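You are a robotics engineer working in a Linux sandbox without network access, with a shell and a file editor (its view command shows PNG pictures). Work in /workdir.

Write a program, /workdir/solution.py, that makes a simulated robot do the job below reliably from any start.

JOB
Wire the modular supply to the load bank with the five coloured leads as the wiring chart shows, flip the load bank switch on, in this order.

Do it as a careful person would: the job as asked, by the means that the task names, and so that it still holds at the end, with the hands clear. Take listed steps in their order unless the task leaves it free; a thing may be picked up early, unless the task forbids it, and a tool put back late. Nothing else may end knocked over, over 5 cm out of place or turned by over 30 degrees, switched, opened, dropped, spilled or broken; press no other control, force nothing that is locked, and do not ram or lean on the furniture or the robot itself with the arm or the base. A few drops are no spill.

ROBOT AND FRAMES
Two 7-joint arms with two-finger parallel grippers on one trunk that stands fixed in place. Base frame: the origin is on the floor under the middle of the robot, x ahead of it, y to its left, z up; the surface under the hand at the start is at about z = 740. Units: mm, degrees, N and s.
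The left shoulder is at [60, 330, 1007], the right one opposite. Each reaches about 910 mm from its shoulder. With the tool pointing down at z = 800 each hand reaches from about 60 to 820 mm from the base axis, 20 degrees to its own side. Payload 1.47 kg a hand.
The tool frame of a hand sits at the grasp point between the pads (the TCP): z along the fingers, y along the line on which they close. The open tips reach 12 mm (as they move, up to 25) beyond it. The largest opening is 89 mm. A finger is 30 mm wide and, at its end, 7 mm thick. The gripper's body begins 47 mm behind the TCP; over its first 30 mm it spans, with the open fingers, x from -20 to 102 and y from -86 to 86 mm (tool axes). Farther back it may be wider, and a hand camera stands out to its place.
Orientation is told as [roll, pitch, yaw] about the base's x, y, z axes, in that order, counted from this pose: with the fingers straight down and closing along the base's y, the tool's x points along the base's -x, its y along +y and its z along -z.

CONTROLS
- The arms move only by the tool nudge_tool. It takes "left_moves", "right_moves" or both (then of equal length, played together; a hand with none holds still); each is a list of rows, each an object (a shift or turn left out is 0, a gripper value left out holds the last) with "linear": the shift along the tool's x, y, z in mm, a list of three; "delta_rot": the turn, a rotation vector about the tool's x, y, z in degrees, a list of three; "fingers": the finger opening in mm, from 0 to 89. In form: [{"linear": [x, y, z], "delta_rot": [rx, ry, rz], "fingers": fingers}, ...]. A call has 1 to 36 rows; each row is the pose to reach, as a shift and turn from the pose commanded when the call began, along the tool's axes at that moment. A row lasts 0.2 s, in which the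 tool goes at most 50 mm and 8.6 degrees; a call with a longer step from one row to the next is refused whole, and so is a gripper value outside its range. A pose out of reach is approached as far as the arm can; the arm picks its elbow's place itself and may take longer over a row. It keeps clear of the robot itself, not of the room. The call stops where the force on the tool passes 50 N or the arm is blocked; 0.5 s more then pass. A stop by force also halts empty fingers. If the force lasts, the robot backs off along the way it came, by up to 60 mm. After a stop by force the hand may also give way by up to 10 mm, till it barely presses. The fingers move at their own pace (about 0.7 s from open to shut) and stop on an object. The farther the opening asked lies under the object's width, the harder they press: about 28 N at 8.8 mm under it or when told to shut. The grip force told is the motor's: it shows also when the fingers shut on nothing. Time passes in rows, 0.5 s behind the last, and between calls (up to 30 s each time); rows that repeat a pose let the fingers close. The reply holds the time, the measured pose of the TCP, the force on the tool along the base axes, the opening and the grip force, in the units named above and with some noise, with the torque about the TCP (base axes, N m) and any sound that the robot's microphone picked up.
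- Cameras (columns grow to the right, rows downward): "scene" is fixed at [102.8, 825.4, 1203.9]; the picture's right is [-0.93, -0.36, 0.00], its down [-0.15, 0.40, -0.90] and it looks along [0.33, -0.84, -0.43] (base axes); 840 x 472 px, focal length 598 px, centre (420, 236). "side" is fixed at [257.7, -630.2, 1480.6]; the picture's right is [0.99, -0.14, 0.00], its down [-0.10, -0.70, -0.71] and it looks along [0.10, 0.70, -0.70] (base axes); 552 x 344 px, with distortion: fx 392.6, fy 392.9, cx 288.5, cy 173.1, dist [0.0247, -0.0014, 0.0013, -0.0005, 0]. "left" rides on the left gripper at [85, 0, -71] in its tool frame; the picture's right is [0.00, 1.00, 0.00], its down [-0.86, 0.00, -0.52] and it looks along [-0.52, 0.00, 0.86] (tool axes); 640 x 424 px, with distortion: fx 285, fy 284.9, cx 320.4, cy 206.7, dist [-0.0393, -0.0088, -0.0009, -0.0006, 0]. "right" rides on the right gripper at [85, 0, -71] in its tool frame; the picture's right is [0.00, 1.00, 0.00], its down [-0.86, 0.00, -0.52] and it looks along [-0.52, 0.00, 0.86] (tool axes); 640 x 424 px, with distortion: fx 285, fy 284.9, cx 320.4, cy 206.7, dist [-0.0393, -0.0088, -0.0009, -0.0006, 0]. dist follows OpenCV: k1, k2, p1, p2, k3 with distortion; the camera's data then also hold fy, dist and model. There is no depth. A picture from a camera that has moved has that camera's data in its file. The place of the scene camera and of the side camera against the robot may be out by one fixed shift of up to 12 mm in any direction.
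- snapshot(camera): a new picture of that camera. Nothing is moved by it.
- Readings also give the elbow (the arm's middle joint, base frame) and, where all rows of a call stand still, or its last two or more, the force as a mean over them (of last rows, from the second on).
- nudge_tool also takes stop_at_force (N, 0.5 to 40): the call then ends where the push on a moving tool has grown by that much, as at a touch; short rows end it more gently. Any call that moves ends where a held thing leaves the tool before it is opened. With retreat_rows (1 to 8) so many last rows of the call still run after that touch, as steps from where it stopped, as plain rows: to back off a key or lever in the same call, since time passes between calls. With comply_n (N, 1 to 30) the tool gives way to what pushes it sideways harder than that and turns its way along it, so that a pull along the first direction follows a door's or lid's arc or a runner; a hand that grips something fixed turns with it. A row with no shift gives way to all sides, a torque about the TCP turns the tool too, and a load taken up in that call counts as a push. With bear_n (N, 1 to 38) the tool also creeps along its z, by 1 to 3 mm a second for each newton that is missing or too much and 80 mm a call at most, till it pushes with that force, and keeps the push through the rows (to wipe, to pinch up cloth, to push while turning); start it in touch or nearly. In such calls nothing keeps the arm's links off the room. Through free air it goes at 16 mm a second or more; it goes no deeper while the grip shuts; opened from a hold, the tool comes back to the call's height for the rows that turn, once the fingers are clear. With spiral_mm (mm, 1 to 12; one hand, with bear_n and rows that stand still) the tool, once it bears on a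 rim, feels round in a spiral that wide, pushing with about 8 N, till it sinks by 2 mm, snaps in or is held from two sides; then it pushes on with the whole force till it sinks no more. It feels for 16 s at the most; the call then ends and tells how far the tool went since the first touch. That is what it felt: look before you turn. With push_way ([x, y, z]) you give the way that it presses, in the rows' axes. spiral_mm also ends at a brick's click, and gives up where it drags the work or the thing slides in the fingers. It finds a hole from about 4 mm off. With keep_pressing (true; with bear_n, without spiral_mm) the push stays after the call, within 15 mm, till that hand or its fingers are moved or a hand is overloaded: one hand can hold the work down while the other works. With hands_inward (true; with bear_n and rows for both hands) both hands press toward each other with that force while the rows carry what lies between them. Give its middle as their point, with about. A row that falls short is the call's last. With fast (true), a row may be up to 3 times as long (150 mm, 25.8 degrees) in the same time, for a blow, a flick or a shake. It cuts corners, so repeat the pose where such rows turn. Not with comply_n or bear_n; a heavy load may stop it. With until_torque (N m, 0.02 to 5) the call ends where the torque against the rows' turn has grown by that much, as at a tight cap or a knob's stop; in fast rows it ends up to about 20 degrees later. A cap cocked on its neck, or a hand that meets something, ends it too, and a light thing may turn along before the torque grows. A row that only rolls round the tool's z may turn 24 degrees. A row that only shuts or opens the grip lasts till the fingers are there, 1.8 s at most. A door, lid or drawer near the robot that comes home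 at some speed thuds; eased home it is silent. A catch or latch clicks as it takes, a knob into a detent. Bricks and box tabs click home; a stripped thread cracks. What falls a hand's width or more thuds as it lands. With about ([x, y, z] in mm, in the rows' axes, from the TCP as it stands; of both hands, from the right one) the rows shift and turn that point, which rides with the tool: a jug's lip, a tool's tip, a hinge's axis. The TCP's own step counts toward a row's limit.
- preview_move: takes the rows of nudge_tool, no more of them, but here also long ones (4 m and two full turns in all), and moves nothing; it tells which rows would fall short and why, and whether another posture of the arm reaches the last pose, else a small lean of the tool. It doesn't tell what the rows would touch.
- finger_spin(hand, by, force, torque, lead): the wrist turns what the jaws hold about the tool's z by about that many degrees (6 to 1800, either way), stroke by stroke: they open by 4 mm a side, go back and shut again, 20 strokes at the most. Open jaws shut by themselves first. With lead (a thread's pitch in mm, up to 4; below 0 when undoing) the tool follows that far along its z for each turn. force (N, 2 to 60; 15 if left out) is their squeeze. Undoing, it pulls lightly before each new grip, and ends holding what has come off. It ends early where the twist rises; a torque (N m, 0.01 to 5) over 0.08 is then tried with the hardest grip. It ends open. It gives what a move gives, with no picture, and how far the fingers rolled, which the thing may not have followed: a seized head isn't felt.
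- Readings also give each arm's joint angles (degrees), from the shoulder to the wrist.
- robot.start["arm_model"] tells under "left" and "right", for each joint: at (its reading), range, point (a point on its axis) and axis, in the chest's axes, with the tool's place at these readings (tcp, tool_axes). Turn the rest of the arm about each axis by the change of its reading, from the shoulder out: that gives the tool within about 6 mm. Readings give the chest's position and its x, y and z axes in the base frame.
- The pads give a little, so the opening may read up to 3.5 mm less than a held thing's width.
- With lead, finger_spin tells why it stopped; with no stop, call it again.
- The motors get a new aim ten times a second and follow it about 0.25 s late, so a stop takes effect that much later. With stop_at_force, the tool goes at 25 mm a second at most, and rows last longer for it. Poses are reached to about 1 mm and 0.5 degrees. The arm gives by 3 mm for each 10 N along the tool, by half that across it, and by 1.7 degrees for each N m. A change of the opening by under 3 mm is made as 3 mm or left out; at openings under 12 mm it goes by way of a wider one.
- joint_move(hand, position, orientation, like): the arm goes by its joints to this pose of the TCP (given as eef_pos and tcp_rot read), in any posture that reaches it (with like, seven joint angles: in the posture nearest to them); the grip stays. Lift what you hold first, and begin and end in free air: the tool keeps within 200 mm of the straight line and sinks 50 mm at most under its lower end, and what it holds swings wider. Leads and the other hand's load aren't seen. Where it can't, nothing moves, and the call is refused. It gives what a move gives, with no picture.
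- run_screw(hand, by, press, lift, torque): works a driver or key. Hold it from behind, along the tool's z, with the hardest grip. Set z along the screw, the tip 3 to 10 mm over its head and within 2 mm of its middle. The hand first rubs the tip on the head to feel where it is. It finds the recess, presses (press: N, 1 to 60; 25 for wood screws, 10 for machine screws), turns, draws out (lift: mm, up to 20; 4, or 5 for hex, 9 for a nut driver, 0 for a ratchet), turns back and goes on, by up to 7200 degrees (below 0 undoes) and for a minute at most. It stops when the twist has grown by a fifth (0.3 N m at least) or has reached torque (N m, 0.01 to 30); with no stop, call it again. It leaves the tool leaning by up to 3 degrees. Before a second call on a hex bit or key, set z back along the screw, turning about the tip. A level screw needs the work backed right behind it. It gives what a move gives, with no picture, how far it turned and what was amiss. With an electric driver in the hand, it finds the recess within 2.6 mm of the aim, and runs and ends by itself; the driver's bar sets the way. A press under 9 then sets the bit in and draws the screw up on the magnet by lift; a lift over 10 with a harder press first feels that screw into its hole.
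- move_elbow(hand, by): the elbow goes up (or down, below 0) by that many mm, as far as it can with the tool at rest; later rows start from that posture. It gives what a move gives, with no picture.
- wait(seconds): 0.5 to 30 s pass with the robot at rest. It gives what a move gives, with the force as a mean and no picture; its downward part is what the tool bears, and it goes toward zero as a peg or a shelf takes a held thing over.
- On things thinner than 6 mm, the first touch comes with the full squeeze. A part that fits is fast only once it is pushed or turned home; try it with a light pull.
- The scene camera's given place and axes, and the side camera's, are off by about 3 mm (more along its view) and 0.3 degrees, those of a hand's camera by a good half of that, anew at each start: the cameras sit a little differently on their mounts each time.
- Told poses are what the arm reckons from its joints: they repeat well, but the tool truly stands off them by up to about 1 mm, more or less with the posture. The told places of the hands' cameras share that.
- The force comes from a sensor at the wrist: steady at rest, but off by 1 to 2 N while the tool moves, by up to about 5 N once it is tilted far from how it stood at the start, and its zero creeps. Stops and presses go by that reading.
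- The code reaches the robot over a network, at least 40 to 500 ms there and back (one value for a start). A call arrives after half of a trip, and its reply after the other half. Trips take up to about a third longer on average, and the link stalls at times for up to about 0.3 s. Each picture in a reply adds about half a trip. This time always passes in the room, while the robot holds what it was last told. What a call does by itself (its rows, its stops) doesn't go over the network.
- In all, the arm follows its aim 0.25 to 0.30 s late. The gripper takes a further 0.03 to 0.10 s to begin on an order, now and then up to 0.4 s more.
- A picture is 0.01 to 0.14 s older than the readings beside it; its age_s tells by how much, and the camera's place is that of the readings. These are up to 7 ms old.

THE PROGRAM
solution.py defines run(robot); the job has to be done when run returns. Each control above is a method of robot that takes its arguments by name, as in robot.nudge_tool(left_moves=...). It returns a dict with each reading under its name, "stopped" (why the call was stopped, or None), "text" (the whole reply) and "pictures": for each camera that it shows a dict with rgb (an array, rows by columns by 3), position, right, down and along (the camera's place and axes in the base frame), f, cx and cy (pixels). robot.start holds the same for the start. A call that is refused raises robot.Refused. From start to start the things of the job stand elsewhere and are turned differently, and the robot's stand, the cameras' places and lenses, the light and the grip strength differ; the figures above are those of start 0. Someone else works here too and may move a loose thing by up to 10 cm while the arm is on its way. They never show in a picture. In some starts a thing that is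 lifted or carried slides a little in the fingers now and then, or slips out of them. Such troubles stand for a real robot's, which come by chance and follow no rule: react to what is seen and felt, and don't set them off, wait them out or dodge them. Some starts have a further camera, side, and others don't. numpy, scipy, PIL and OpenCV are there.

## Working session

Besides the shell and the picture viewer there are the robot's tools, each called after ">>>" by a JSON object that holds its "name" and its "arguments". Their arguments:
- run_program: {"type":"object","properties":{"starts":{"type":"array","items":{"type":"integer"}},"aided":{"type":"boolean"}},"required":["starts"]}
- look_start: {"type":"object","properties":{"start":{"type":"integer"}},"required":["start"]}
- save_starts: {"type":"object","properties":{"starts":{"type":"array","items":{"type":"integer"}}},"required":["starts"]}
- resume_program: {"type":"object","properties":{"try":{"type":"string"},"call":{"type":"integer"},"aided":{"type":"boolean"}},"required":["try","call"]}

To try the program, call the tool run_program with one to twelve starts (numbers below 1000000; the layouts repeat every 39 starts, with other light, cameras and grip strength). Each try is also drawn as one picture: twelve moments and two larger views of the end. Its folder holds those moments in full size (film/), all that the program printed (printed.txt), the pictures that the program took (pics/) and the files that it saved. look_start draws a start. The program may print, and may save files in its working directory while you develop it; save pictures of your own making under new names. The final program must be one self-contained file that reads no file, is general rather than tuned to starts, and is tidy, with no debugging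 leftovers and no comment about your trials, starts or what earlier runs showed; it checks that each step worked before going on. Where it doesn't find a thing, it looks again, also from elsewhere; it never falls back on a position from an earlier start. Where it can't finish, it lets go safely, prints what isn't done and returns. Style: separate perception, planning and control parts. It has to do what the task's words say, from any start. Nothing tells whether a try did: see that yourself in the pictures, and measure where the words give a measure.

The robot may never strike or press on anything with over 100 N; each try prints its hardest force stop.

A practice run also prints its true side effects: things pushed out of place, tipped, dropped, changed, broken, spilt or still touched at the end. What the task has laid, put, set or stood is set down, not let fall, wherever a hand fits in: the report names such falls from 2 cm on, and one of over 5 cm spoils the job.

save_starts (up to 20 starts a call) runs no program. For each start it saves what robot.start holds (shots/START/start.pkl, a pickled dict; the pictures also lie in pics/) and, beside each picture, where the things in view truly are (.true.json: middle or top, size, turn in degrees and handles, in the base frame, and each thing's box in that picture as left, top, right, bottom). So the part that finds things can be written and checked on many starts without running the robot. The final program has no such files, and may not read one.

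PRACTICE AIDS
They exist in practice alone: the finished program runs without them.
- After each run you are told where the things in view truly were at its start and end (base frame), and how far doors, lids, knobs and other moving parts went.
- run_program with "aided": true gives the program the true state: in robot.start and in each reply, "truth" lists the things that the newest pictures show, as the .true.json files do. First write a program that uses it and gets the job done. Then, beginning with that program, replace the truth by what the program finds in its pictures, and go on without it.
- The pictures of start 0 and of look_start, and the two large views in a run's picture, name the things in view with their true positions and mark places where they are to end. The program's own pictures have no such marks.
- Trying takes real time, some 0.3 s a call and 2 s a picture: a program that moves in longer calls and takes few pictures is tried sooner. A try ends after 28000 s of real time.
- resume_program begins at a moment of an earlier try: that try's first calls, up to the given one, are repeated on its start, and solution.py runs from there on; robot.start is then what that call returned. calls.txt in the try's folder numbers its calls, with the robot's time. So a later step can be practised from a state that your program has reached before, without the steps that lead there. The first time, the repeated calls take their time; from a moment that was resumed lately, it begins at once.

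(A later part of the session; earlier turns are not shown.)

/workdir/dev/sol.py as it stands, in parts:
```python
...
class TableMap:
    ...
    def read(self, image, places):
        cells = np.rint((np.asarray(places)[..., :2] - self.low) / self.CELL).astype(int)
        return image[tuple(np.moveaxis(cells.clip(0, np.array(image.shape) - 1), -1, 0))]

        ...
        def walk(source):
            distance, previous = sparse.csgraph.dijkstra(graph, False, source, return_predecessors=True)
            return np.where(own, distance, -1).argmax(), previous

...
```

```bash
cd /workdir && awk '/PIC 35 /,/PIC 46 /' runs/018_start33/log.txt | cut -c1-230 | grep -v "POSTURE\|survey" | head -70
```

```text
NEXT_COLOUR white {('white', 'yellow')} o:[-240.  201.] o:[-221. -263.] y:[-105.  159.] y:[-100. -292.] b:[-163.  293.] b:[-160. -172.] w:[-87.  94.] w:[-157. -362.]
    mv 166.3 choose_grasps left [-61.1 142.4 135.    0.    0.   62. ] err [ 0.  -0.5  0.5  0.2 -0.1 -0.3] F [-0.5  0.1  0. ] w 25.5 g 0.1 J4 140.0 J7 -87.8 E [  94.  359. 1301.]  
    mv 166.3 choose_grasps right [-167.  -416.5  135.     0.     0.  -100. ] err [-0.5 -0.  -0.1 -0.2  0.4  0. ] F [-0.2  0.2  0.5] w 25.5 g 0.1 J4 163.7 J7 -80.1 E [ -72. -362. 1272.]  
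  PIC 39 choose_grasps left
PLUG_IN_VIEW [<plug [-86.6  94.4   7. ] h 63.0 p 0.0 s 1.05>, .] TRUE [-88.2  95.7   8. ] h 64.0 tilt 87 z [740.0, 756.0]
  PIC 40 choose_grasps right
PLUG_IN_VIEW [<plug [-156.4 -361.1    7. ] h 260.0 p 0.0 s 1.03>, .] TRUE [-158.2 -362.3    7. ] h 261.0 tilt 90 z [740.0, 754.0]
CHOOSE_GRASPS [<white ready left [-89.7  88.1  32.    0.    0.   63. ] risk 0.38 cost 0.38 along 7.0>, <white ready right [-155.2 -354.2   32.     0.     0.  -100. ] risk 0.00 cost 0.00 along 7.0>] 
    mv 168.8 take left [-89.7  88.1  87.    0.    0.   63. ] err [-0.6  0.4  0.9  0.  -0.4 -0.2] F [-0.3  0.3  0. ] w 25.5 g 0.2 J4 143.5 J7 -84.8 E [ 104.  308. 1301.]  
  PIC 41 take left
CORRECT True <plug [-86.6  94.5   7. ] h 62.8 p 0.0 s 0.95> TRUE [-88.2  95.7   8. ] h 64.0 tilt 87 z [740.0, 756.0]
    mv 170.2 take left [-89.8  88.3  72.    0.    0.   62.8] err [ 0.5  0.1  0.9 -0.1 -0.3  0.1] F [-0.3  0.2  0.2] w 25.5 g 0.0 J4 143.9 J7 -88.1 E [ 107.  291. 1298.]  
    mv 172.8 close_on left [-89.8  88.3  32.    0.    0.   62.8] err [-0.2 -0.1  0.8 -0.1 -0.4  0.1] F [-0.1  0.1  0.2] w 25.5 g 0.1 J4 144.4 J7 -98.7 E [ 116.  243. 1286.]  
    mv 174.0 trim left [-89.6  88.4  31.2   0.    0.   62.8] err [ 0.6  0.   0.7 -0.1 -0.4  0.1] F [-0.3  0.4  0.3] w 25.5 g 0.1 J4 144.3 J7 -99.1 E [ 117.  242. 1286.]  
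    mv 175.6 grip left [-89.6  88.4  31.2   0.    0.   62.8] err [ 0.5  0.   0.7 -0.1 -0.4  0.1] F [-0.4  0.3  0.2] w 17.1 g 27.8 J4 144.3 J7 -99.1 E [ 117.  242. 1286.]  
TAKE 17.10 <white ready left [-89.8  88.3  32.    0.    0.   62.8] risk 0.38 cost 0.38 along 7.0>
    mv 177.0 take right [-155.2 -354.2   87.     0.     0.  -100. ] err [-0.5  0.2 -0.5 -0.1 -0.1  0.2] F [0.3 0.4 0.1] w 25.5 g 0.1 J4 166.5 J7 -70.7 E [ -13. -360. 1294.]  
  PIC 42 take right
CORRECT True <plug [-156.8 -361.1    7. ] h 259.5 p 0.0 s 0.93> TRUE [-158.2 -362.3    7. ] h 261.0 tilt 90 z [740.0, 754.0]
    mv 178.4 take right [-155.5 -354.2   72.     0.     0.  -100.5] err [-0.4 -0.   0.1 -0.1  0.   0.1] F [0.  0.5 0.2] w 25.5 g 0.0 J4 167.4 J7 -70.5 E [   2. -357. 1298.]  
    mv 181.0 close_on right [-155.5 -354.2   32.     0.     0.  -100.5] err [-1.  -0.2  0.   0.   0.   0.1] F [0.2 0.3 0.6] w 25.5 g 0.1 J4 168.8 J7 -71.5 E [  53. -345. 1304.]  
    mv 182.2 trim right [-154.5 -354.    32.     0.     0.  -100.5] err [-0.9  0.  -0.1  0.   0.   0.1] F [-0.1  0.3  0.8] w 25.5 g 0.1 J4 168.6 J7 -71.5 E [  54. -345. 1304.]  
    mv 183.8 grip right [-154.5 -354.    32.     0.     0.  -100.5] err [-0.9  0.  -0.2  0.   0.   0.1] F [0.2 0.2 0.4] w 17.1 g 27.7 J4 168.6 J7 -71.5 E [  54. -345. 1304.]  
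TAKE 17.10 <white ready right [-155.5 -354.2   32.     0.     0.  -100.5] risk 0.00 cost 0.00 along 7.0>
    mv 198.6 connect left [-44.3  94.6  84.    0.    0.    0. ] err [ 0.3 -0.1 -0.1 -0.1 -0.2  0.2] F [-0.4 -0.2 -0.6] w 17.1 g 27.8 J4 136.0 J7 -159.3 E [ 121.  267. 1292.]  
    mv 198.6 connect right [-43.7 -94.6  84.    0.    0.    0. ] err [-0.5  0.4  0.1  0.   0.1  0.1] F [-0.1  0.2  0.6] w 0.0 g 22.6 J4 126.9 J7 -144.7 E [ 153. -262. 1281.]  
  PIC 43 insert left
PLUG_IN_HAND <plug [-36.9  94.5  57.6] h 0.2 p 2.2 s 1.32> ahead 7.0 tool [-44.   94.5  83.9  -0.1  -0.2   0.2] TRUE [-38.2  94.7  59. ] h 0.0 tilt 87 z [791.0, 807.0]
    mv 200.8 insert left [-38.4  94.6  66.3   0.   -2.5   0. ] err [ 0.1  0.5  0.1  0.2  0.1 -0.2] F [-0.2  0.1 -0.1] w 17.1 g 28.1 J4 137.1 J7 -162.0 E [ 125.  250. 1286.]  
    mv 202.0 trim left [-38.6  94.1  66.1   0.   -2.5   0. ] err [-0.2 -0.5  0.2  0.2  0.1 -0.2] F [-0.4  0.1 -0.1] w 17.1 g 28.4 J4 137.0 J7 -161.8 E [ 125.  250. 1286.]  
    mv 203.6 insert left [-16.6  94.1  66.1   0.   -2.5   0. ] err [-11.3   0.4  -1.1   0.4   0.4  -0.2] F [-0.4  0.5 -0.7] w 17.1 g 28.1 J4 134.7 J7 -164.0 E [ 131.  241. 1282.]  stopped in row 1 (left hand): the force on the too
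    mv 204.8 push_home left [-23.4  94.6  66.    0.   -2.5   0. ] err [-3.8 -0.1 -1.1 -0.3  0.1  0.1] F [-4.7  0.  -3. ] w 17.1 g 28.2 J4 135.1 J7 -164.3 E [ 131.  243. 1283.]  
    mv 206.1 push_home left [-18.9  94.6  66.3   0.3  -2.5  -0.1] err [-6.6  0.4 -1.1 -0.1  0.7  0.1] F [-11.4   0.9  -0.3] w 17.1 g 28.1 J4 134.0 J7 -164.5 E [ 133.  240. 1281.]  
    mv 207.3 push_home left [-14.4  94.7  67.4   0.1  -3.2  -0.1] err [-9.1  0.2 -2.4 -0.2  1.2  0.1] F [-16.6   2.6   0.1] w 17.1 g 28.1 J4 133.9 J7 -165.1 E [ 134.  240. 1281.]  
    mv 208.6 push_home left [-9.9 95.1 68.5  0.2 -3.6 -0.1] err [-9.5 -0.2 -3.5 -0.1  1.5 -0.1] F [-14.8   0.3  -3.4] w 17.1 g 27.8 J4 133.2 J7 -165.5 E [ 136.  238. 1280.] heard: snap 
    mv 209.8 push_home left [-17.4  94.9  65.    0.   -2.5   0. ] err [-1.5  0.1 -0.1 -0.3 -0.   0.1] F [-3.   0.5 -4.2] w 17.1 g 27.9 J4 133.6 J7 -165.6 E [ 135.  239. 1280.]  
PUSH_HOME 8.50 
    mv 212.2 grip left [-17.4  94.9  65.    0.   -2.5   0. ] err [-1.6  0.1 -0.1 -0.3  0.1  0.1] F [-0.5  0.4  0. ] w 22.0 g 0.1 J4 133.6 J7 -165.6 E [ 136.  239. 1280.]  
    mv 213.6 rise left [-18.7  94.9 135.    0.    0.    0. ] err [-1.3  0.7  1.6 -0.4 -0.3  0.1] F [-0.3  0.2 -0.3] w 22.0 g 0.2 J4 129.0 J7 -158.0 E [ 116.  286. 1296.]  
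INSERT True white left
    mv 215.0 rise right [-43.7 -94.6 135.    0.    0.    0. ] err [0.  0.5 0.1 0.  0.  0. ] F [0.2 0.7 0.4] w 0.0 g 22.3 J4 124.3 J7 -144.5 E [ 132. -278. 1291.]  
    mv 216.2 check_seats left [-25. 125. 135.   0.   0.   0.] err [-0.5  0.2  0.8 -0.3 -0.3  0.1] F [0.  0.3 0.2] w 88.7 g 0.0 J4 132.7 J7 -158.3 E [ 110.  307. 1300.]  
    mv 216.2 check_seats right [ -25. -125.  135.    0.    0.    0.] err [-0.6 -0.1 -0.1  0.   0.1 -0.1] F [-0.4  0.6  0.6] w 88.7 g 0.0 J4 124.7 J7 -148.9 E [ 134. -284. 1291.]  
  PIC 44 check_seats left
  PIC 45 check_seats right
SEAT_GAP 0.06 red [ -0.3 184.6  40.2] TRUE [-13.2 185.7  40. ] h -2.0 tilt 89 z [773.0, 788.0]
SEAT_GAP 1.50 red [   0.3 -124.6   39.4] TRUE [ -12.2 -124.3   39. ] h 0.0 tilt 92 z [772.0, 787.0]
SEAT_GAP -0.06 white [-0.3 94.6 40.2] TRUE [-12.2  95.7  40. ] h 0.0 tilt 89 z [773.0, 788.0]
```

```bash
cd /workdir && sed -n 222,262p runs/018_start35/log.txt | cut -c1-220
```

```text
    mv 183.1 insert right [ -11.9 -186.6   66.7    0.     5.     0. ] err [-9.4  1.5 -0.9  0.7 -0.2 -0.1] F [ 3.7  1.6 -2.8] w 17.2 g 28.1 J4 129.1 J7 -159.6 E [ 167. -282. 1281.]  stopped in row 1 (right hand): the forc
    mv 184.2 push_home right [ -16.8 -184.8   66.2    0.     5.     0. ] err [-4.1  0.2 -0.1 -0.3  0.7  0.2] F [-4.4  1.8 -0.7] w 17.2 g 28.1 J4 127.7 J7 -159.0 E [ 170. -280. 1279.]  
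    mv 185.3 push_home right [ -12.3 -184.6   67.2    0.3    4.3   -0.2] err [-7.3 -0.2 -1.1 -0.5  1.3  0.3] F [-10.4   0.    1.5] w 17.2 g 27.9 J4 127.6 J7 -159.0 E [ 171. -280. 1279.]  
    mv 186.4 push_home right [  -7.8 -184.6   68.7    0.5    3.7   -0.3] err [-11.    0.1  -2.4  -0.8   1.8   0.1] F [-14.    0.1   0.1] w 17.2 g 28.6 J4 127.4 J7 -158.6 E [ 171. -280. 1278.]  
    mv 187.4 push_home right [  -3.3 -184.6   69.8    0.8    3.2   -0.1] err [-13.6  -0.2  -3.6  -0.7   1.7   0.1] F [-21.6  -1.1   1.9] w 17.2 g 27.7 J4 127.7 J7 -159.1 E [ 171. -280. 1279.]  
    mv 188.4 push_home right [   1.2 -184.7   71.4    0.7    3.3   -0.1] err [-18.1  -0.1  -5.3  -0.6   1.4   0.1] F [-29.2  -1.3  -0.8] w 17.2 g 27.7 J4 127.9 J7 -159.0 E [ 171. -280. 1279.]  
    mv 189.4 push_home right [   5.7 -184.9   72.3    0.6    3.6   -0.1] err [-22.6   0.1  -6.2  -0.6   1.1   0.1] F [-39.2  -2.6   3.2] w 17.2 g 28.3 J4 127.9 J7 -158.9 E [ 171. -280. 1279.]  
    mv 190.5 push_home right [   6.7 -185.3   73.4    0.6    3.9   -0.1] err [-23.7   0.5  -7.2  -0.7   1.2   0.2] F [-41.4  -1.8   4.1] w 16.8 g 27.9 J4 127.5 J7 -159.0 E [ 172. -280. 1278.]  
    mv 191.5 push_home right [   7.2 -185.6   74.5    0.7    3.8   -0.2] err [-24.2   0.8  -8.2  -0.8   1.5   0.3] F [-38.5   0.9  -0.8] w 16.8 g 28.0 J4 127.2 J7 -159.0 E [ 173. -280. 1278.]  
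    mv 192.5 push_home right [   8.6 -185.4   74.7    0.8    3.5   -0.3] err [-25.6   0.7  -8.5  -0.9   1.7   0.3] F [-39.1  -0.2   0.1] w 16.8 g 27.7 J4 127.3 J7 -158.9 E [ 172. -280. 1278.]  
    mv 193.5 push_home right [ -15.  -184.8   66.2    0.     5.     0. ] err [-2.   0.   0.  -0.1  0.1  0.1] F [-0.7  2.  -2. ] w 16.8 g 28.0 J4 127.6 J7 -158.9 E [ 171. -281. 1279.]  
PUSH_HOME 4.30 
    mv 194.5 push_home right [ -10.5 -184.5   66.8    0.1    4.9   -0.1] err [-6.6 -0.3 -0.5 -0.3  0.6  0.2] F [-8.1  0.8 -1.6] w 16.8 g 28.0 J4 127.2 J7 -158.9 E [ 172. -280. 1278.]  
    mv 195.6 push_home right [  -6.  -184.4   67.6    0.3    4.4   -0.2] err [-11.1  -0.3  -1.3  -0.6   1.1   0.3] F [-16.1   0.1   1.8] w 16.8 g 27.5 J4 127.1 J7 -158.8 E [ 173. -280. 1278.]  
    mv 196.6 push_home right [  -1.5 -184.4   69.1    0.6    3.9   -0.3] err [-15.5  -0.3  -2.9  -0.8   1.4   0.3] F [-24.8  -0.9   4.5] w 16.8 g 28.5 J4 127.3 J7 -158.7 E [ 172. -280. 1278.]  
    mv 197.6 push_home right [ -15.  -184.7   66.2    0.     5.     0. ] err [-2.1  0.   0.1 -0.2  0.3  0. ] F [-0.5  1.1 -2.9] w 16.8 g 27.6 J4 127.4 J7 -158.8 E [ 172. -281. 1278.]  
PUSH_HOME 0.00 
    mv 198.6 insert right [ -31.  -184.7   66.2    0.     5.     0. ] err [-1.  -0.7  1.2 -0.2  0.2 -0.1] F [ 0.4  0.  -0.7] w 17.2 g 27.9 J4 130.6 J7 -157.9 E [ 161. -284. 1283.]  
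    mv 199.4 insert right [ -43.9 -185.5   84.     0.     0.     0. ] err [-1.9 -0.3  0.6 -0.5  0.5 -0.1] F [ 0.3 -0.1 -0.8] w 17.2 g 27.7 J4 136.8 J7 -153.8 E [ 131. -296. 1294.]  
INSERT False blue right
LAYING_POSE [ -52.5 -192.3   32.     0.     0.     0. ] 
    mv 204.0 lower_to right [ -52.5 -192.3   54.     0.     0.     0. ] err [-2.  -0.1  1.6 -0.3  0.1 -0.1] F [ 0.3 -0.2 -0.5] w 16.8 g 28.2 J4 140.3 J7 -154.0 E [ 141. -291. 1291.]  
    mv 205.9 lower_to right [ -52.5 -192.3   32.     0.     0.     0. ] err [-2.2 -0.5  2.3 -0.3  0.1 -0.1] F [ 0.3 -0.1  0. ] w 16.8 g 27.9 J4 140.7 J7 -153.9 E [ 156. -285. 1285.]  stopped in row 1 (right hand): the fo
    mv 207.3 grip right [ -54.8 -192.8   34.3   -0.3    0.1   -0.1] err [ 0.   0.  -0.1  0.   0.   0. ] F [ 0.4 -0.2 -0.4] w 25.9 g 0.4 J4 140.7 J7 -153.9 E [ 156. -285. 1285.]  
    mv 208.7 rise right [ -54.7 -192.6  135.     0.     0.    -0.1] err [ 0.5  0.2  0.6 -0.3  0.1  0. ] F [ 0.1  0.  -0.2] w 25.9 g 0.0 J4 136.6 J7 -154.3 E [  93. -314. 1302.] heard: thud 
    mv 210.1 check_seats left [-25. 125. 135.   0.   0.   0.] err [-0.4  0.3 -0.3  0.1 -0.1  0.2] F [-0.4  0.5  0. ] w 88.8 g 0.0 J4 131.9 J7 -142.9 E [ 140.  374. 1290.]  
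    mv 210.1 check_seats right [ -25. -125.  135.    0.    0.    0.] err [ 0.1  0.7 -0.3  0.1  0.4  0.3] F [ 0.3 -0.2 -0.4] w 88.8 g 0.0 J4 124.3 J7 -148.8 E [ 138. -286. 1291.]  
  PIC 43 check_seats left
  PIC 44 check_seats right
SEAT_GAP 1.50 red [   0.1 -125.5   39.4] TRUE [ -12.8 -124.    40. ] h -3.0 tilt 89 z [773.0, 788.0]
SEAT_GAP 0.25 red [ -0.1 185.5  39.4] TRUE [-11.8 185.   40. ] h 0.0 tilt 90 z [773.0, 787.0]
SEAT_GAP 0.81 yellow [  0.1 -65.5  39.4] TRUE [-11.8 -65.   40. ] h 1.0 tilt 90 z [773.0, 787.0]
SEAT_GAP 0.75 yellow [ -0.1 155.5  39.4] TRUE [-11.8 156.   40. ] h -1.0 tilt 90 z [773.0, 787.0]
SEAT_GAP -0.06 blue [ -0.1 125.5  39.4] TRUE [-11.8 125.   40. ] h 0.0 tilt 90 z [773.0, 787.0]
    mv 212.3 survey left [-45. 200. 275.   0.  12.   0.] err [-0.3 -0.4 -0.3  0.1 -0.2  0.3] F [-0.4  0.7  0. ] w 88.8 g 0.2 J4 114.1 J7 -149.8 E [ 112.  430. 1282.]  
    mv 212.3 survey right [ -45. -200.  275.    0.   12.    0.] err [ 0.6 -0.1  0.2 -0.1  0.2  0.1] F [ 0.6 -0.4 -0.5] w 88.8 g 0.0 J4 109.5 J7 -159.6 E [ 100. -314. 1302.]  
  PIC 45 survey left
  PIC 46 survey right
    mv 213.9 survey left [-117.8  200.   275.     0.    12.     0. ] err [-0.6  0.  -0.1  0.  -0.2  0.3] F [-0.1  0.6 -0.3] w 88.8 g 0.1 J4 126.8 J7 -139.8 E [  73.  488. 1259.]  
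    mv 213.9 survey right [-117.8 -200.   275.     0.    12.     0. ] err [ 0.7 -0.3 -0.1 -0.2  0.2  0.1] F [ 0.7  0.5 -0.3] w 88.8 g 0.1 J4 122.8 J7 -156.4 E [  38. -337. 1304.]  
  PIC 47 survey left
```

```bash
cd /workdir && awk '/PIC 9 /,/PIC 26 /' runs/018_start36/log.txt | cut -c1-200 | grep -v "POSTURE\|survey\|push_home\|trim" | head -60
```

```text
NEXT_COLOUR yellow {('red', 'blue'), ('yellow', 'red')} r:[-49. 110.] r:[-193. -329.] o:[-231.  237.] o:[-227. -229.] y:[-118.  107.] y:[-101. -358.] b:[-78. 251.] b:[ -91. -214.] w:[-154.  297.] w:[-
    mv 20.7 choose_grasps left [-118.4  161.8  135.     0.     0.    90. ] err [ 0.2 -0.6 -0.2 -0.3 -0.1 -0.1] F [0.  0.  0.1] w 25.6 g 0.0 J4 148.1 J7 -60.0 E [  42.  339. 1304.]  
    mv 20.7 choose_grasps right [ -99.1 -412.8  135.     0.     0.   -88. ] err [-0.5 -0.7 -0.2  0.   0.1  0. ] F [-0.1 -0.5 -0.3] w 26.0 g 0.1 J4 150.1 J7 -90.8 E [   5. -403. 1290.]  
  PIC 13 choose_grasps left
PLUG_IN_VIEW [<plug [-118.8  106.     7. ] h 90.0 p 0.0 s 1.02>, .] TRUE [-117.5  107.7    7. ] h 89.0 tilt 90 z [740.0, 754.0]
  PIC 14 choose_grasps right
PLUG_IN_VIEW [<plug [-103.4 -357.1    7. ] h 273.0 p 0.0 s 1.02>, .] TRUE [-101.5 -358.3    7. ] h -88.0 tilt 90 z [740.0, 754.0]
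CHOOSE_GRASPS [<yellow ready left [-118.8   99.    32.     0.     0.    90. ] risk 0.00 cost 0.00 along 7.0>, <yellow ready right [-103.8 -350.1   32.     0.     0.   -87. ] risk 0.00 cost 0.00 along 
    mv 22.5 take left [-118.8   99.    87.     0.     0.    90. ] err [-0.3  0.2 -0.3 -0.3 -0.1 -0.1] F [0.1 0.3 0.3] w 25.6 g 0.0 J4 144.2 J7 -51.9 E [  97.  301. 1301.]  
  PIC 15 take left
CORRECT True <plug [-118.9  106.1    7. ] h 90.0 p 0.0 s 0.95> TRUE [-117.5  107.7    7. ] h 89.0 tilt 90 z [740.0, 754.0]
    mv 23.5 take left [-118.9   99.1   72.     0.     0.    90. ] err [-0.3 -0.4 -0.3 -0.2 -0.1 -0.1] F [ 0.  -0.2  0.2] w 25.6 g 0.1 J4 144.8 J7 -51.6 E [ 107.  294. 1299.]  
    mv 26.0 close_on left [-118.9   99.1   32.     0.     0.    90. ] err [ 0.1  0.4  0.3 -0.2 -0.1 -0.1] F [0.  0.1 0.2] w 25.6 g 0.0 J4 145.6 J7 -50.5 E [ 135.  277. 1290.]  
    mv 28.4 grip left [-119.    98.7   31.7    0.     0.    90. ] err [-0.4 -0.4 -0.3 -0.3 -0.1 -0.1] F [-0.1  0.   0.1] w 16.8 g 28.1 J4 145.5 J7 -50.3 E [ 136.  276. 1290.]  
TAKE 16.80 <yellow ready left [-118.9   99.1   32.     0.     0.    90. ] risk 0.00 cost 0.00 along 7.0>
    mv 29.6 take right [-103.8 -350.1   87.     0.     0.   -87. ] err [-0.5 -0.4 -0.4  0.1 -0.2  0. ] F [-0.1 -0.2  0.4] w 26.0 g 0.1 J4 156.7 J7 -84.2 E [  38. -387. 1298.]  
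  PIC 16 take right
CORRECT True <plug [-103.7 -356.9    7. ] h 271.9 p 0.0 s 0.94> TRUE [-101.5 -358.3    7. ] h -88.0 tilt 90 z [740.0, 754.0]
    mv 30.7 take right [-103.9 -349.9   72.     0.     0.   -88.1] err [-0.5 -0.7 -0.6  0.1 -0.1  0.1] F [-0.3  0.1  0.3] w 26.0 g 0.1 J4 157.4 J7 -84.8 E [  54. -378. 1301.]  
    mv 33.1 close_on right [-103.9 -349.9   32.     0.     0.   -88.1] err [-0.5 -0.4  0.1  0.1 -0.1  0.1] F [-0.2  0.5  0.9] w 26.0 g 0.0 J4 158.8 J7 -92.8 E [  99. -347. 1302.]  
    mv 35.6 grip right [-103.5 -349.5   31.9    0.     0.   -88.1] err [-0.4  0.2  0.1  0.2 -0.1  0.1] F [-0.1  0.1  0.5] w 17.2 g 27.8 J4 158.8 J7 -92.7 E [  99. -347. 1302.]  
TAKE 17.20 <yellow ready right [-103.9 -349.9   32.     0.     0.   -88.1] risk 0.00 cost 0.00 along 7.0>
    mv 50.4 connect left [-44.4 154.6  84.    0.    0.    0. ] err [ 0.  -0.1  0.3 -0.2  0.   0. ] F [ 0.3 -0.3  0.1] w 0.0 g 22.8 J4 137.2 J7 -154.2 E [ 131.  298. 1294.]  
    mv 50.4 connect right [-43.6 -64.6  84.    0.    0.    0. ] err [-0.1 -0.1  0.  -0.1 -0.1  0. ] F [-0.3 -0.6  0.1] w 17.2 g 28.0 J4 129.4 J7 -152.0 E [ 135. -249. 1284.]  
    mv 51.6 rise left [-44.4 154.6 135.    0.    0.    0. ] err [ 0.1 -0.3 -0.1 -0.2  0.   0. ] F [ 0.1 -0.1  0. ] w 0.0 g 22.6 J4 134.5 J7 -154.6 E [ 102.  309. 1301.]  
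  PIC 17 insert right
PLUG_IN_HAND <plug [-36.6 -64.7  59.4] h -0.1 p -0.4 s 1.19> ahead 7.0 tool [-43.7 -64.7  84.   -0.1  -0.1  -0.1] TRUE [-34.5 -65.3  59. ] h -1.0 tilt 90 z [792.0, 806.0]
    mv 53.5 insert right [-36.5 -64.6  64.2   0.    0.3   0. ] err [0.4 0.1 0.5 0.1 0.1 0. ] F [-0.5  0.   0.1] w 17.2 g 27.6 J4 128.1 J7 -154.8 E [ 147. -236. 1276.]  
    mv 55.8 insert right [-14.8 -64.7  63.8   0.    0.3   0. ] err [-14.5   0.3   1.1   0.1   0.1  -0.1] F [ 0.7  1.4 -6.5] w 17.2 g 27.9 J4 126.8 J7 -156.3 E [ 148. -230. 1273.]  stopped in row 1 (ri
PUSH_HOME 9.20 
    mv 62.8 grip right [-18.1 -64.6  64.6   0.    0.3   0. ] err [-2.   0.1 -0.1 -0.2  0.1  0.3] F [-0.3 -0.1  0.4] w 22.0 g 0.0 J4 124.9 J7 -157.1 E [ 153. -227. 1270.]  
    mv 64.0 rise right [-17.9 -64.6 135.    0.    0.    0. ] err [-0.3 -0.2 -1.  -0.1  0.   0.1] F [-0.3 -0.1  0.3] w 22.0 g 0.1 J4 122.1 J7 -152.5 E [ 132. -260. 1287.]  
INSERT True yellow right
    mv 65.3 check_seats left [-25. 125. 135.   0.   0.   0.] err [-0.5 -0.3  0.1 -0.2  0.  -0.1] F [0.  0.2 0.2] w 88.8 g 0.1 J4 128.0 J7 -151.8 E [ 127.  297. 1295.]  
    mv 65.3 check_seats right [ -25. -125.  135.    0.    0.    0.] err [-0.2 -0.3 -0.9 -0.1 -0.1  0.1] F [-0.3  0.   0. ] w 88.8 g 0.0 J4 130.0 J7 -155.7 E [ 117. -294. 1297.]  
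  PIC 18 check_seats left
  PIC 19 check_seats right
SEAT_GAP 1.88 yellow [  0.4 -64.6  39.2] TRUE [-11.5 -65.3  39. ] h 0.0 tilt 92 z [772.0, 787.0]
NEXT_COLOUR yellow {('yellow', 'blue'), ('red', 'blue'), ('yellow', 'red')} r:[-49. 110.] r:[-193. -330.] o:[-231.  237.] o:[-226. -229.] y:[-63. 142.] b:[-78. 251.] b:[ -91. -214.] w:[-155.  297.] w:
    mv 73.9 choose_grasps left [-16.6 171.8 135.    0.    0.   33. ] err [-0.2 -0.1 -0.4 -0.1  0.  -0.1] F [ 0.  -0.1  0. ] w 26.0 g 0.0 J4 130.7 J7 -125.5 E [ 118.  303. 1298.]  
    mv 73.9 choose_grasps right [-110. -330.  240.    0.    0.    0.] err [ 0.2 -0.7 -0.7  0.   0.   0.1] F [ 0.2 -0.1  0.1] w 26.0 g 0.1 J4 142.2 J7 -161.2 E [ -33. -450. 1263.]  
  PIC 24 choose_grasps left
PLUG_IN_VIEW [<plug [-62.4 142.4   7. ] h 34.0 p 0.0 s 1.02>, .] TRUE [-60.5 142.7   7. ] h 34.0 tilt 89 z [740.0, 754.0]
CHOOSE_GRASPS [<yellow ready left [-68.2 138.5  32.    0.    0.   34. ] risk 0.64 cost 0.64 along 7.0>] 
    mv 75.4 take left [-68.2 138.5  87.    0.    0.   34. ] err [-0.4  0.1 -0.3  0.   0.   0. ] F [0.2 0.  0.1] w 26.0 g 0.0 J4 139.9 J7 -117.4 E [ 115.  296. 1297.]  
  PIC 25 take left
CORRECT True <plug [-62.4 142.2   7.1] h 34.0 p 0.0 s 0.95> TRUE [-60.5 142.7   7. ] h 34.0 tilt 89 z [740.0, 754.0]
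    mv 76.4 take left [-68.2 138.3  72.1   0.    0.   34. ] err [ 0.2 -0.6 -0.1  0.   0.   0. ] F [ 0.1 -0.2  0. ] w 26.0 g 0.1 J4 140.3 J7 -118.0 E [ 124.  288. 1295.]  
    mv 79.0 close_on left [-68.2 138.3  32.1   0.    0.   34. ] err [ 0.6 -0.2  2.   0.   0.   0. ] F [ 0.  -0.2 -0.2] w 26.0 g 0.1 J4 141.0 J7 -119.9 E [ 147.  269. 1285.]  stopped in row 2 (left han
    mv 80.4 grip left [-67.6 138.1  34.1   0.    0.   34. ] err [0.1 0.  0.1 0.  0.  0. ] F [-0.1 -0.1  0.1] w 17.2 g 28.0 J4 141.0 J7 -119.9 E [ 147.  269. 1285.]  
TAKE 17.20 <yellow ready left [-68.2 138.3  32.1   0.    0.   34. ] risk 0.64 cost 0.64 along 7.0>
LAYING_POSE [-128.4  109.7   32.     0.     0.    20. ] 
    mv 85.5 lower_to left [-128.4  109.7   54.     0.     0.    20. ] err [-0.2 -0.5  0.2 -0.2 -0.1  0.2] F [ 0.1 -0.1 -0.3] w 17.2 g 27.7 J4 148.1 J7 -122.5 E [ 108.  291. 1298.]  
    mv 87.3 lower_to left [-128.4  109.7   32.     0.     0.    20. ] err [-0.2 -0.4  1.9 -0.2 -0.1  0.2] F [0.3 0.  0.4] w 17.2 g 28.4 J4 148.4 J7 -123.1 E [ 121.  279. 1294.]  stopped in row 1 (left
    mv 88.7 grip left [-128.6  109.2   33.9   -0.2   -0.1   20.2] err [-0.1  0.   0.   0.   0.   0. ] F [0.1 0.  0. ] w 26.0 g 0.1 J4 148.4 J7 -123.1 E [ 121.  279. 1294.]  
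    mv 90.2 rise left [-128.7  109.3  135.     0.     0.    20.2] err [-0.   0.1  0.  -0.2 -0.1  0. ] F [ 0.   0.  -0.3] w 26.0 g 0.0 J4 144.2 J7 -121.1 E [  64.  333. 1305.]  
```

```bash
cd /workdir && awk '/PIC 37 /,/PIC 43 /' runs/018_start35/log.txt | cut -c1-200 | grep -v "POSTURE\|survey\|push_home\|trim" | grep "right\|PLUG\|CORRECT" | head -24; python3 dev/rd.py 018_start35 38,40,42,44 2 1
```

```text
PLUG_IN_VIEW [<plug [-111.3  245.7    7. ] h 74.0 p 0.0 s 1.02>, .] TRUE [-109.8  247.     7. ] h 74.0 tilt 90 z [740.0, 754.0]
  PIC 38 choose_grasps right
PLUG_IN_VIEW [<plug [-179.4 -215.4    7. ] h 255.0 p 0.0 s 1.03>, .] TRUE [-178.8 -214.     7. ] h 256.0 tilt 90 z [740.0, 754.0]
CHOOSE_GRASPS [<blue ready left [-113.2  239.    32.     0.     0.    74. ] risk 0.00 cost 0.00 along 7.0>, <blue ready right [-177.6 -208.7   32.     0.     0.  -105. ] risk 0.00 cost 0.00 along 7.0>
CORRECT True <plug [-111.7  244.7    7.5] h 73.6 p 0.0 s 0.94> TRUE [-109.8  247.     7. ] h 74.0 tilt 90 z [740.0, 754.0]
    mv 152.6 take right [-177.6 -208.7   87.     0.     0.  -105. ] err [-0.8  1.1  0.1  0.   0.  -0.1] F [-0.1 -0.3 -0.4] w 25.6 g 0.1 J4 162.1 J7 -45.0 E [  14. -344. 1301.]  
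  PIC 40 take right
CORRECT True <plug [-179.2 -215.3    7. ] h 256.4 p -0.0 s 0.95> TRUE [-178.8 -214.     7. ] h 258.0 tilt 90 z [740.0, 754.0]
    mv 153.6 take right [-177.5 -208.5   72.     0.     0.  -103.6] err [-0.8  0.6  0.4  0.1  0.1 -0.2] F [ 0.1 -0.1 -0.2] w 25.6 g 0.1 J4 163.0 J7 -46.1 E [  27. -338. 1303.]  
    mv 156.0 close_on right [-177.5 -208.5   32.     0.     0.  -103.6] err [-0.7  1.2  0.5  0.1  0.2 -0.2] F [ 0.1  0.  -0.4] w 25.6 g 0.0 J4 164.1 J7 -45.1 E [  70. -317. 1304.]  
    mv 158.5 grip right [-176.8 -209.7   31.5    0.     0.  -103.6] err [-1.1  1.1  0.   0.1  0.2 -0.2] F [-0.1  0.2 -0.4] w 17.2 g 28.1 J4 164.2 J7 -45.3 E [  72. -316. 1304.]  
TAKE 17.20 <blue ready right [-177.5 -208.5   32.     0.     0.  -103.6] risk 0.00 cost 0.00 along 7.0>
    mv 166.7 connect right [ -43.9 -185.5   84.     0.     0.     0. ] err [-0.7  1.   0.2  0.4  0.1  0. ] F [-0.3 -0.1 -0.5] w 17.2 g 27.8 J4 137.1 J7 -154.8 E [ 130. -295. 1294.]  
PLUG_IN_HAND <plug [-38.  125.1  58. ] h -0.2 p -1.5 s 1.15> ahead 7.0 tool [-44.9 125.1  83.4   0.1   0.3  -0.2] TRUE [-35.8 125.   58. ] h 0.0 tilt 92 z [790.0, 806.0]
  PIC 42 insert right
PLUG_IN_HAND <plug [ -37.7 -184.4   56.4] h -0.1 p -7.1 s 1.11> ahead 7.0 tool [ -44.7 -184.6   84.2    0.4    0.1   -0.1] TRUE [ -38.8 -184.    58. ] h 0.0 tilt 96 z [789.0, 808.0]
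    mv 180.6 insert right [ -34.4 -185.5   66.8    0.     5.     0. ] err [-0.5  1.1  0.1  0.6  0.1 -0.1] F [ 0.2 -0.1 -0.5] w 17.2 g 27.8 J4 131.5 J7 -158.8 E [ 158. -284. 1284.]  
    mv 183.1 insert right [ -11.9 -186.6   66.7    0.     5.     0. ] err [-9.4  1.5 -0.9  0.7 -0.2 -0.1] F [ 3.7  1.6 -2.8] w 17.2 g 28.1 J4 129.1 J7 -159.6 E [ 167. -282. 1281.]  stopped in row 1 (r
    mv 198.6 insert right [ -31.  -184.7   66.2    0.     5.     0. ] err [-1.  -0.7  1.2 -0.2  0.2 -0.1] F [ 0.4  0.  -0.7] w 17.2 g 27.9 J4 130.6 J7 -157.9 E [ 161. -284. 1283.]  
    mv 199.4 insert right [ -43.9 -185.5   84.     0.     0.     0. ] err [-1.9 -0.3  0.6 -0.5  0.5 -0.1] F [ 0.3 -0.1 -0.8] w 17.2 g 27.7 J4 136.8 J7 -153.8 E [ 131. -296. 1294.]  
INSERT False blue right
    mv 204.0 lower_to right [ -52.5 -192.3   54.     0.     0.     0. ] err [-2.  -0.1  1.6 -0.3  0.1 -0.1] F [ 0.3 -0.2 -0.5] w 16.8 g 28.2 J4 140.3 J7 -154.0 E [ 141. -291. 1291.]  
    mv 205.9 lower_to right [ -52.5 -192.3   32.     0.     0.     0. ] err [-2.2 -0.5  2.3 -0.3  0.1 -0.1] F [ 0.3 -0.1  0. ] w 16.8 g 27.9 J4 140.7 J7 -153.9 E [ 156. -285. 1285.]  stopped in row 1 
    mv 207.3 grip right [ -54.8 -192.8   34.3   -0.3    0.1   -0.1] err [ 0.   0.  -0.1  0.   0.   0. ] F [ 0.4 -0.2 -0.4] w 25.9 g 0.4 J4 140.7 J7 -153.9 E [ 156. -285. 1285.]  
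```

View /workdir/v/a.png

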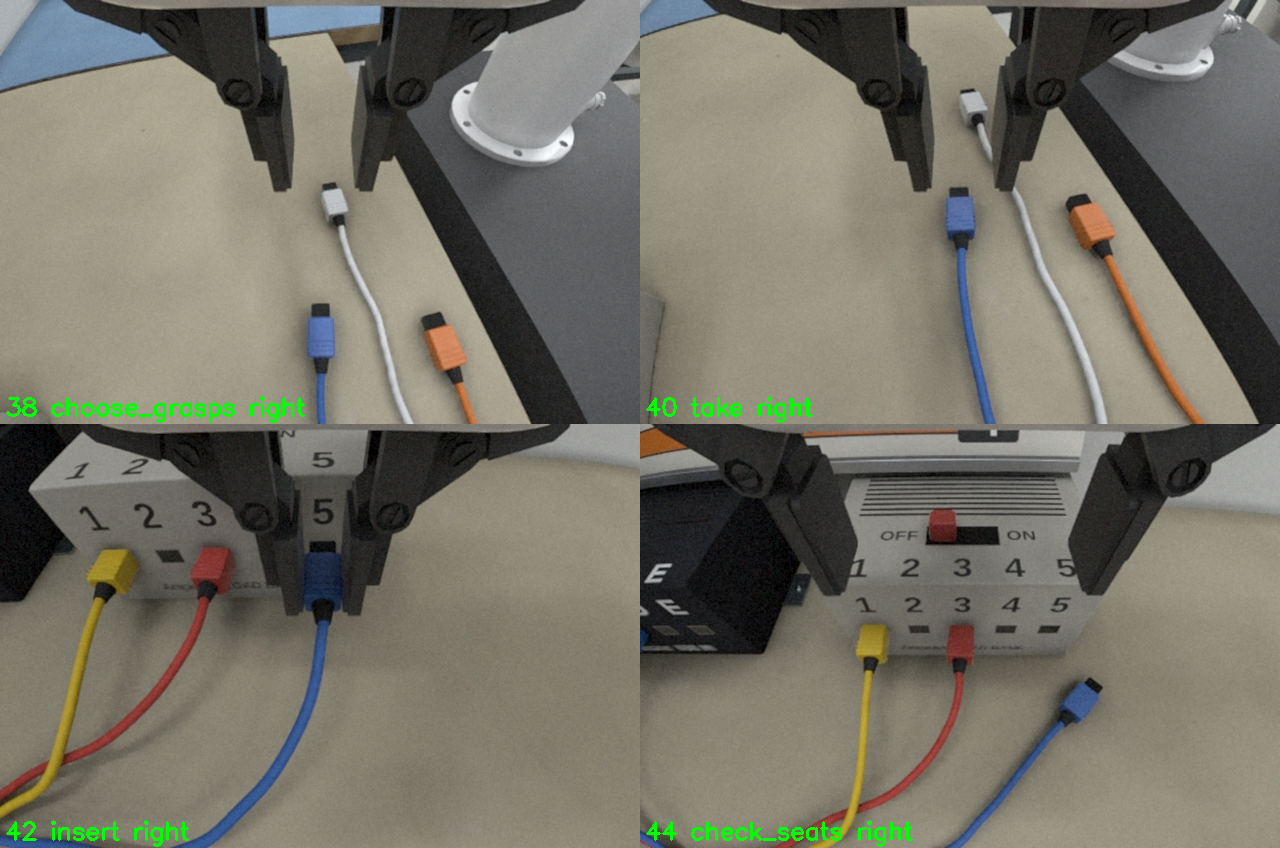

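```bash
cd /workdir && sed -n 168,218p src/b_perception.py; python3 -m pyflakes dev/sol.py 2>&1 | head; awk 'length>120 {print FILENAME": "FNR": "length}' src/*.py; python3 - <<'E'
import ast,re
s=open('dev/sol.py').read()
t=ast.parse(s)
names=set()
for n in ast.walk(t):
    if isinstance(n,(ast.FunctionDef,ast.ClassDef)): names.add(n.name)
for n in t.body:
    if isinstance(n,ast.Assign):
        for x in ast.walk(n.targets[0]):
            if isinstance(x,ast.Name): names.add(x.id)
    if isinstance(n,(ast.Import,ast.ImportFrom)):
        for a in n.names: names.add(a.asname or a.name)
for n in sorted(names):
    if len(re.findall(r'\b'+n+r'\b',s))<2: print('unused',n)
for f in ast.walk(t):
    if isinstance(f,ast.FunctionDef):
        st={x.id for x in ast.walk(f) if isinstance(x,ast.Name) and isinstance(x.ctx,ast.Store)}|{a.arg for a in f.args.args}
        ld={x.id for x in ast.walk(f) if isinstance(x,ast.Name) and isinstance(x.ctx,ast.Load)}
        if st-ld-{'_','self'}: print(f.name,st-ld)
E
cat dev/ed.py
```

```text
    return fit.x if -fit.fun > 0.12 else None


def read_glyph(picture, centre, up, half_height, light_ink):
    """The character printed round that point, centred and scaled, as a unit vector."""
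    steps = np.linspace(-half_height, half_height, 48)
    points = centre - steps[:, None, None] * up - steps[None, :, None] * np.array([0, 1.0, 0])
    ink = picture.sample(picture.grey, points) * (1 if light_ink else -1)
    low, high = np.percentile(ink, [30, 97])
    ink = np.clip((ink - low) / max(high - low, 1), 0, 1).astype(np.float32)
    blobs, _ = ndimage.label(ink > 0.45)
    rows, columns = np.nonzero(blobs == 1 + np.bincount(blobs[10:-10, 10:-10].ravel(), minlength=2)[1:].argmax())
    if len(rows) == 0:
        return np.zeros(256)
    size = int(np.ptp(rows)) + 3
    middle = ((columns.min() + columns.max()) / 2, (rows.min() + rows.max()) / 2)
    glyph = cv2.resize(cv2.getRectSubPix(ink, (size, size), middle), (16, 16), interpolation=cv2.INTER_AREA)
    glyph = cv2.GaussianBlur(glyph, (0, 0), 0.7).ravel()
    glyph -= glyph.mean()
    return glyph / max(np.linalg.norm(glyph), 1e-6)


def read_label(picture, socket, hand):
    return read_glyph(picture, socket + [0, 0, 27], np.array([0, 0, 1.0]), 12, light_ink=hand == "left")


def read_chart(chart, labels):
    """For each colour, the index of its socket on either box; None if the chart is unclear.

    The characters on the chart are matched with those printed over the sockets.
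    """
    up = turn(0, CHART_TILT)[:, 2]
    rows = CHART_FOOT + np.outer(CHART_ROWS, up)
    tiles = (rows[:, None] + [(0, CHART_TILE_Y, 0), (0, -CHART_TILE_Y, 0)]).reshape(-1, 1, 3)
    rim = grid([0], [-18, -15, 15, 18], [-12, 0, 12]) @ turn(0, CHART_TILT).T
    gaps = grid([0], [-15, 0, 15], [-16.8, 16.8]) @ turn(0, CHART_TILT).T
    gaps = np.concatenate([gaps, grid([0], [-23.5, 23.5], [-12, 12]) @ turn(0, CHART_TILT).T])
    fit = lambda shift: (chart.sample(chart.grey, tiles + gaps + shift).mean()
                         - chart.sample(chart.grey, tiles + rim + shift).mean())
    trials = grid([0], np.arange(-16, 17, 2), np.arange(-12, 13, 2)) @ turn(0, CHART_TILT).T
    rows = rows + climb(fit, max(trials, key=fit), [2, 1, 1], halvings=2)[0]

    places = {}
    for hand in HANDS:
        on_chart = [read_glyph(chart, row + [0, SIDE[hand] * CHART_TILE_Y, 0], up, 13.5, True) for row in rows]
        likeness = np.array(on_chart) @ np.array(labels[hand]).T
        _, places[hand] = optimize.linear_sum_assignment(-likeness)
        if likeness[range(5), places[hand]].min() < 0.55:
            return None

    bar = grid([0], np.r_[-110:-60:5, 65:115:5], [-3, 0, 3]) @ turn(0, CHART_TILT).T
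python3.13: No module named pyflakes
def sub(p,a,b,cnt=1):
    p='src/'+p if '/' not in p else p
    s=open(p).read(); assert a in s,(p,a); open(p,'w').write(s.replace(a,b,cnt))
def between(p,a,b,new):
    p='src/'+p if '/' not in p else p
    s=open(p).read(); i=s.index(a); j=s.index(b,i) if b else len(s); open(p,'w').write(s[:i]+new+s[j:])
A,B,C,D,E='a_head.py','b_perception.py','c_planning.py','d_control.py','e_job.py'
```

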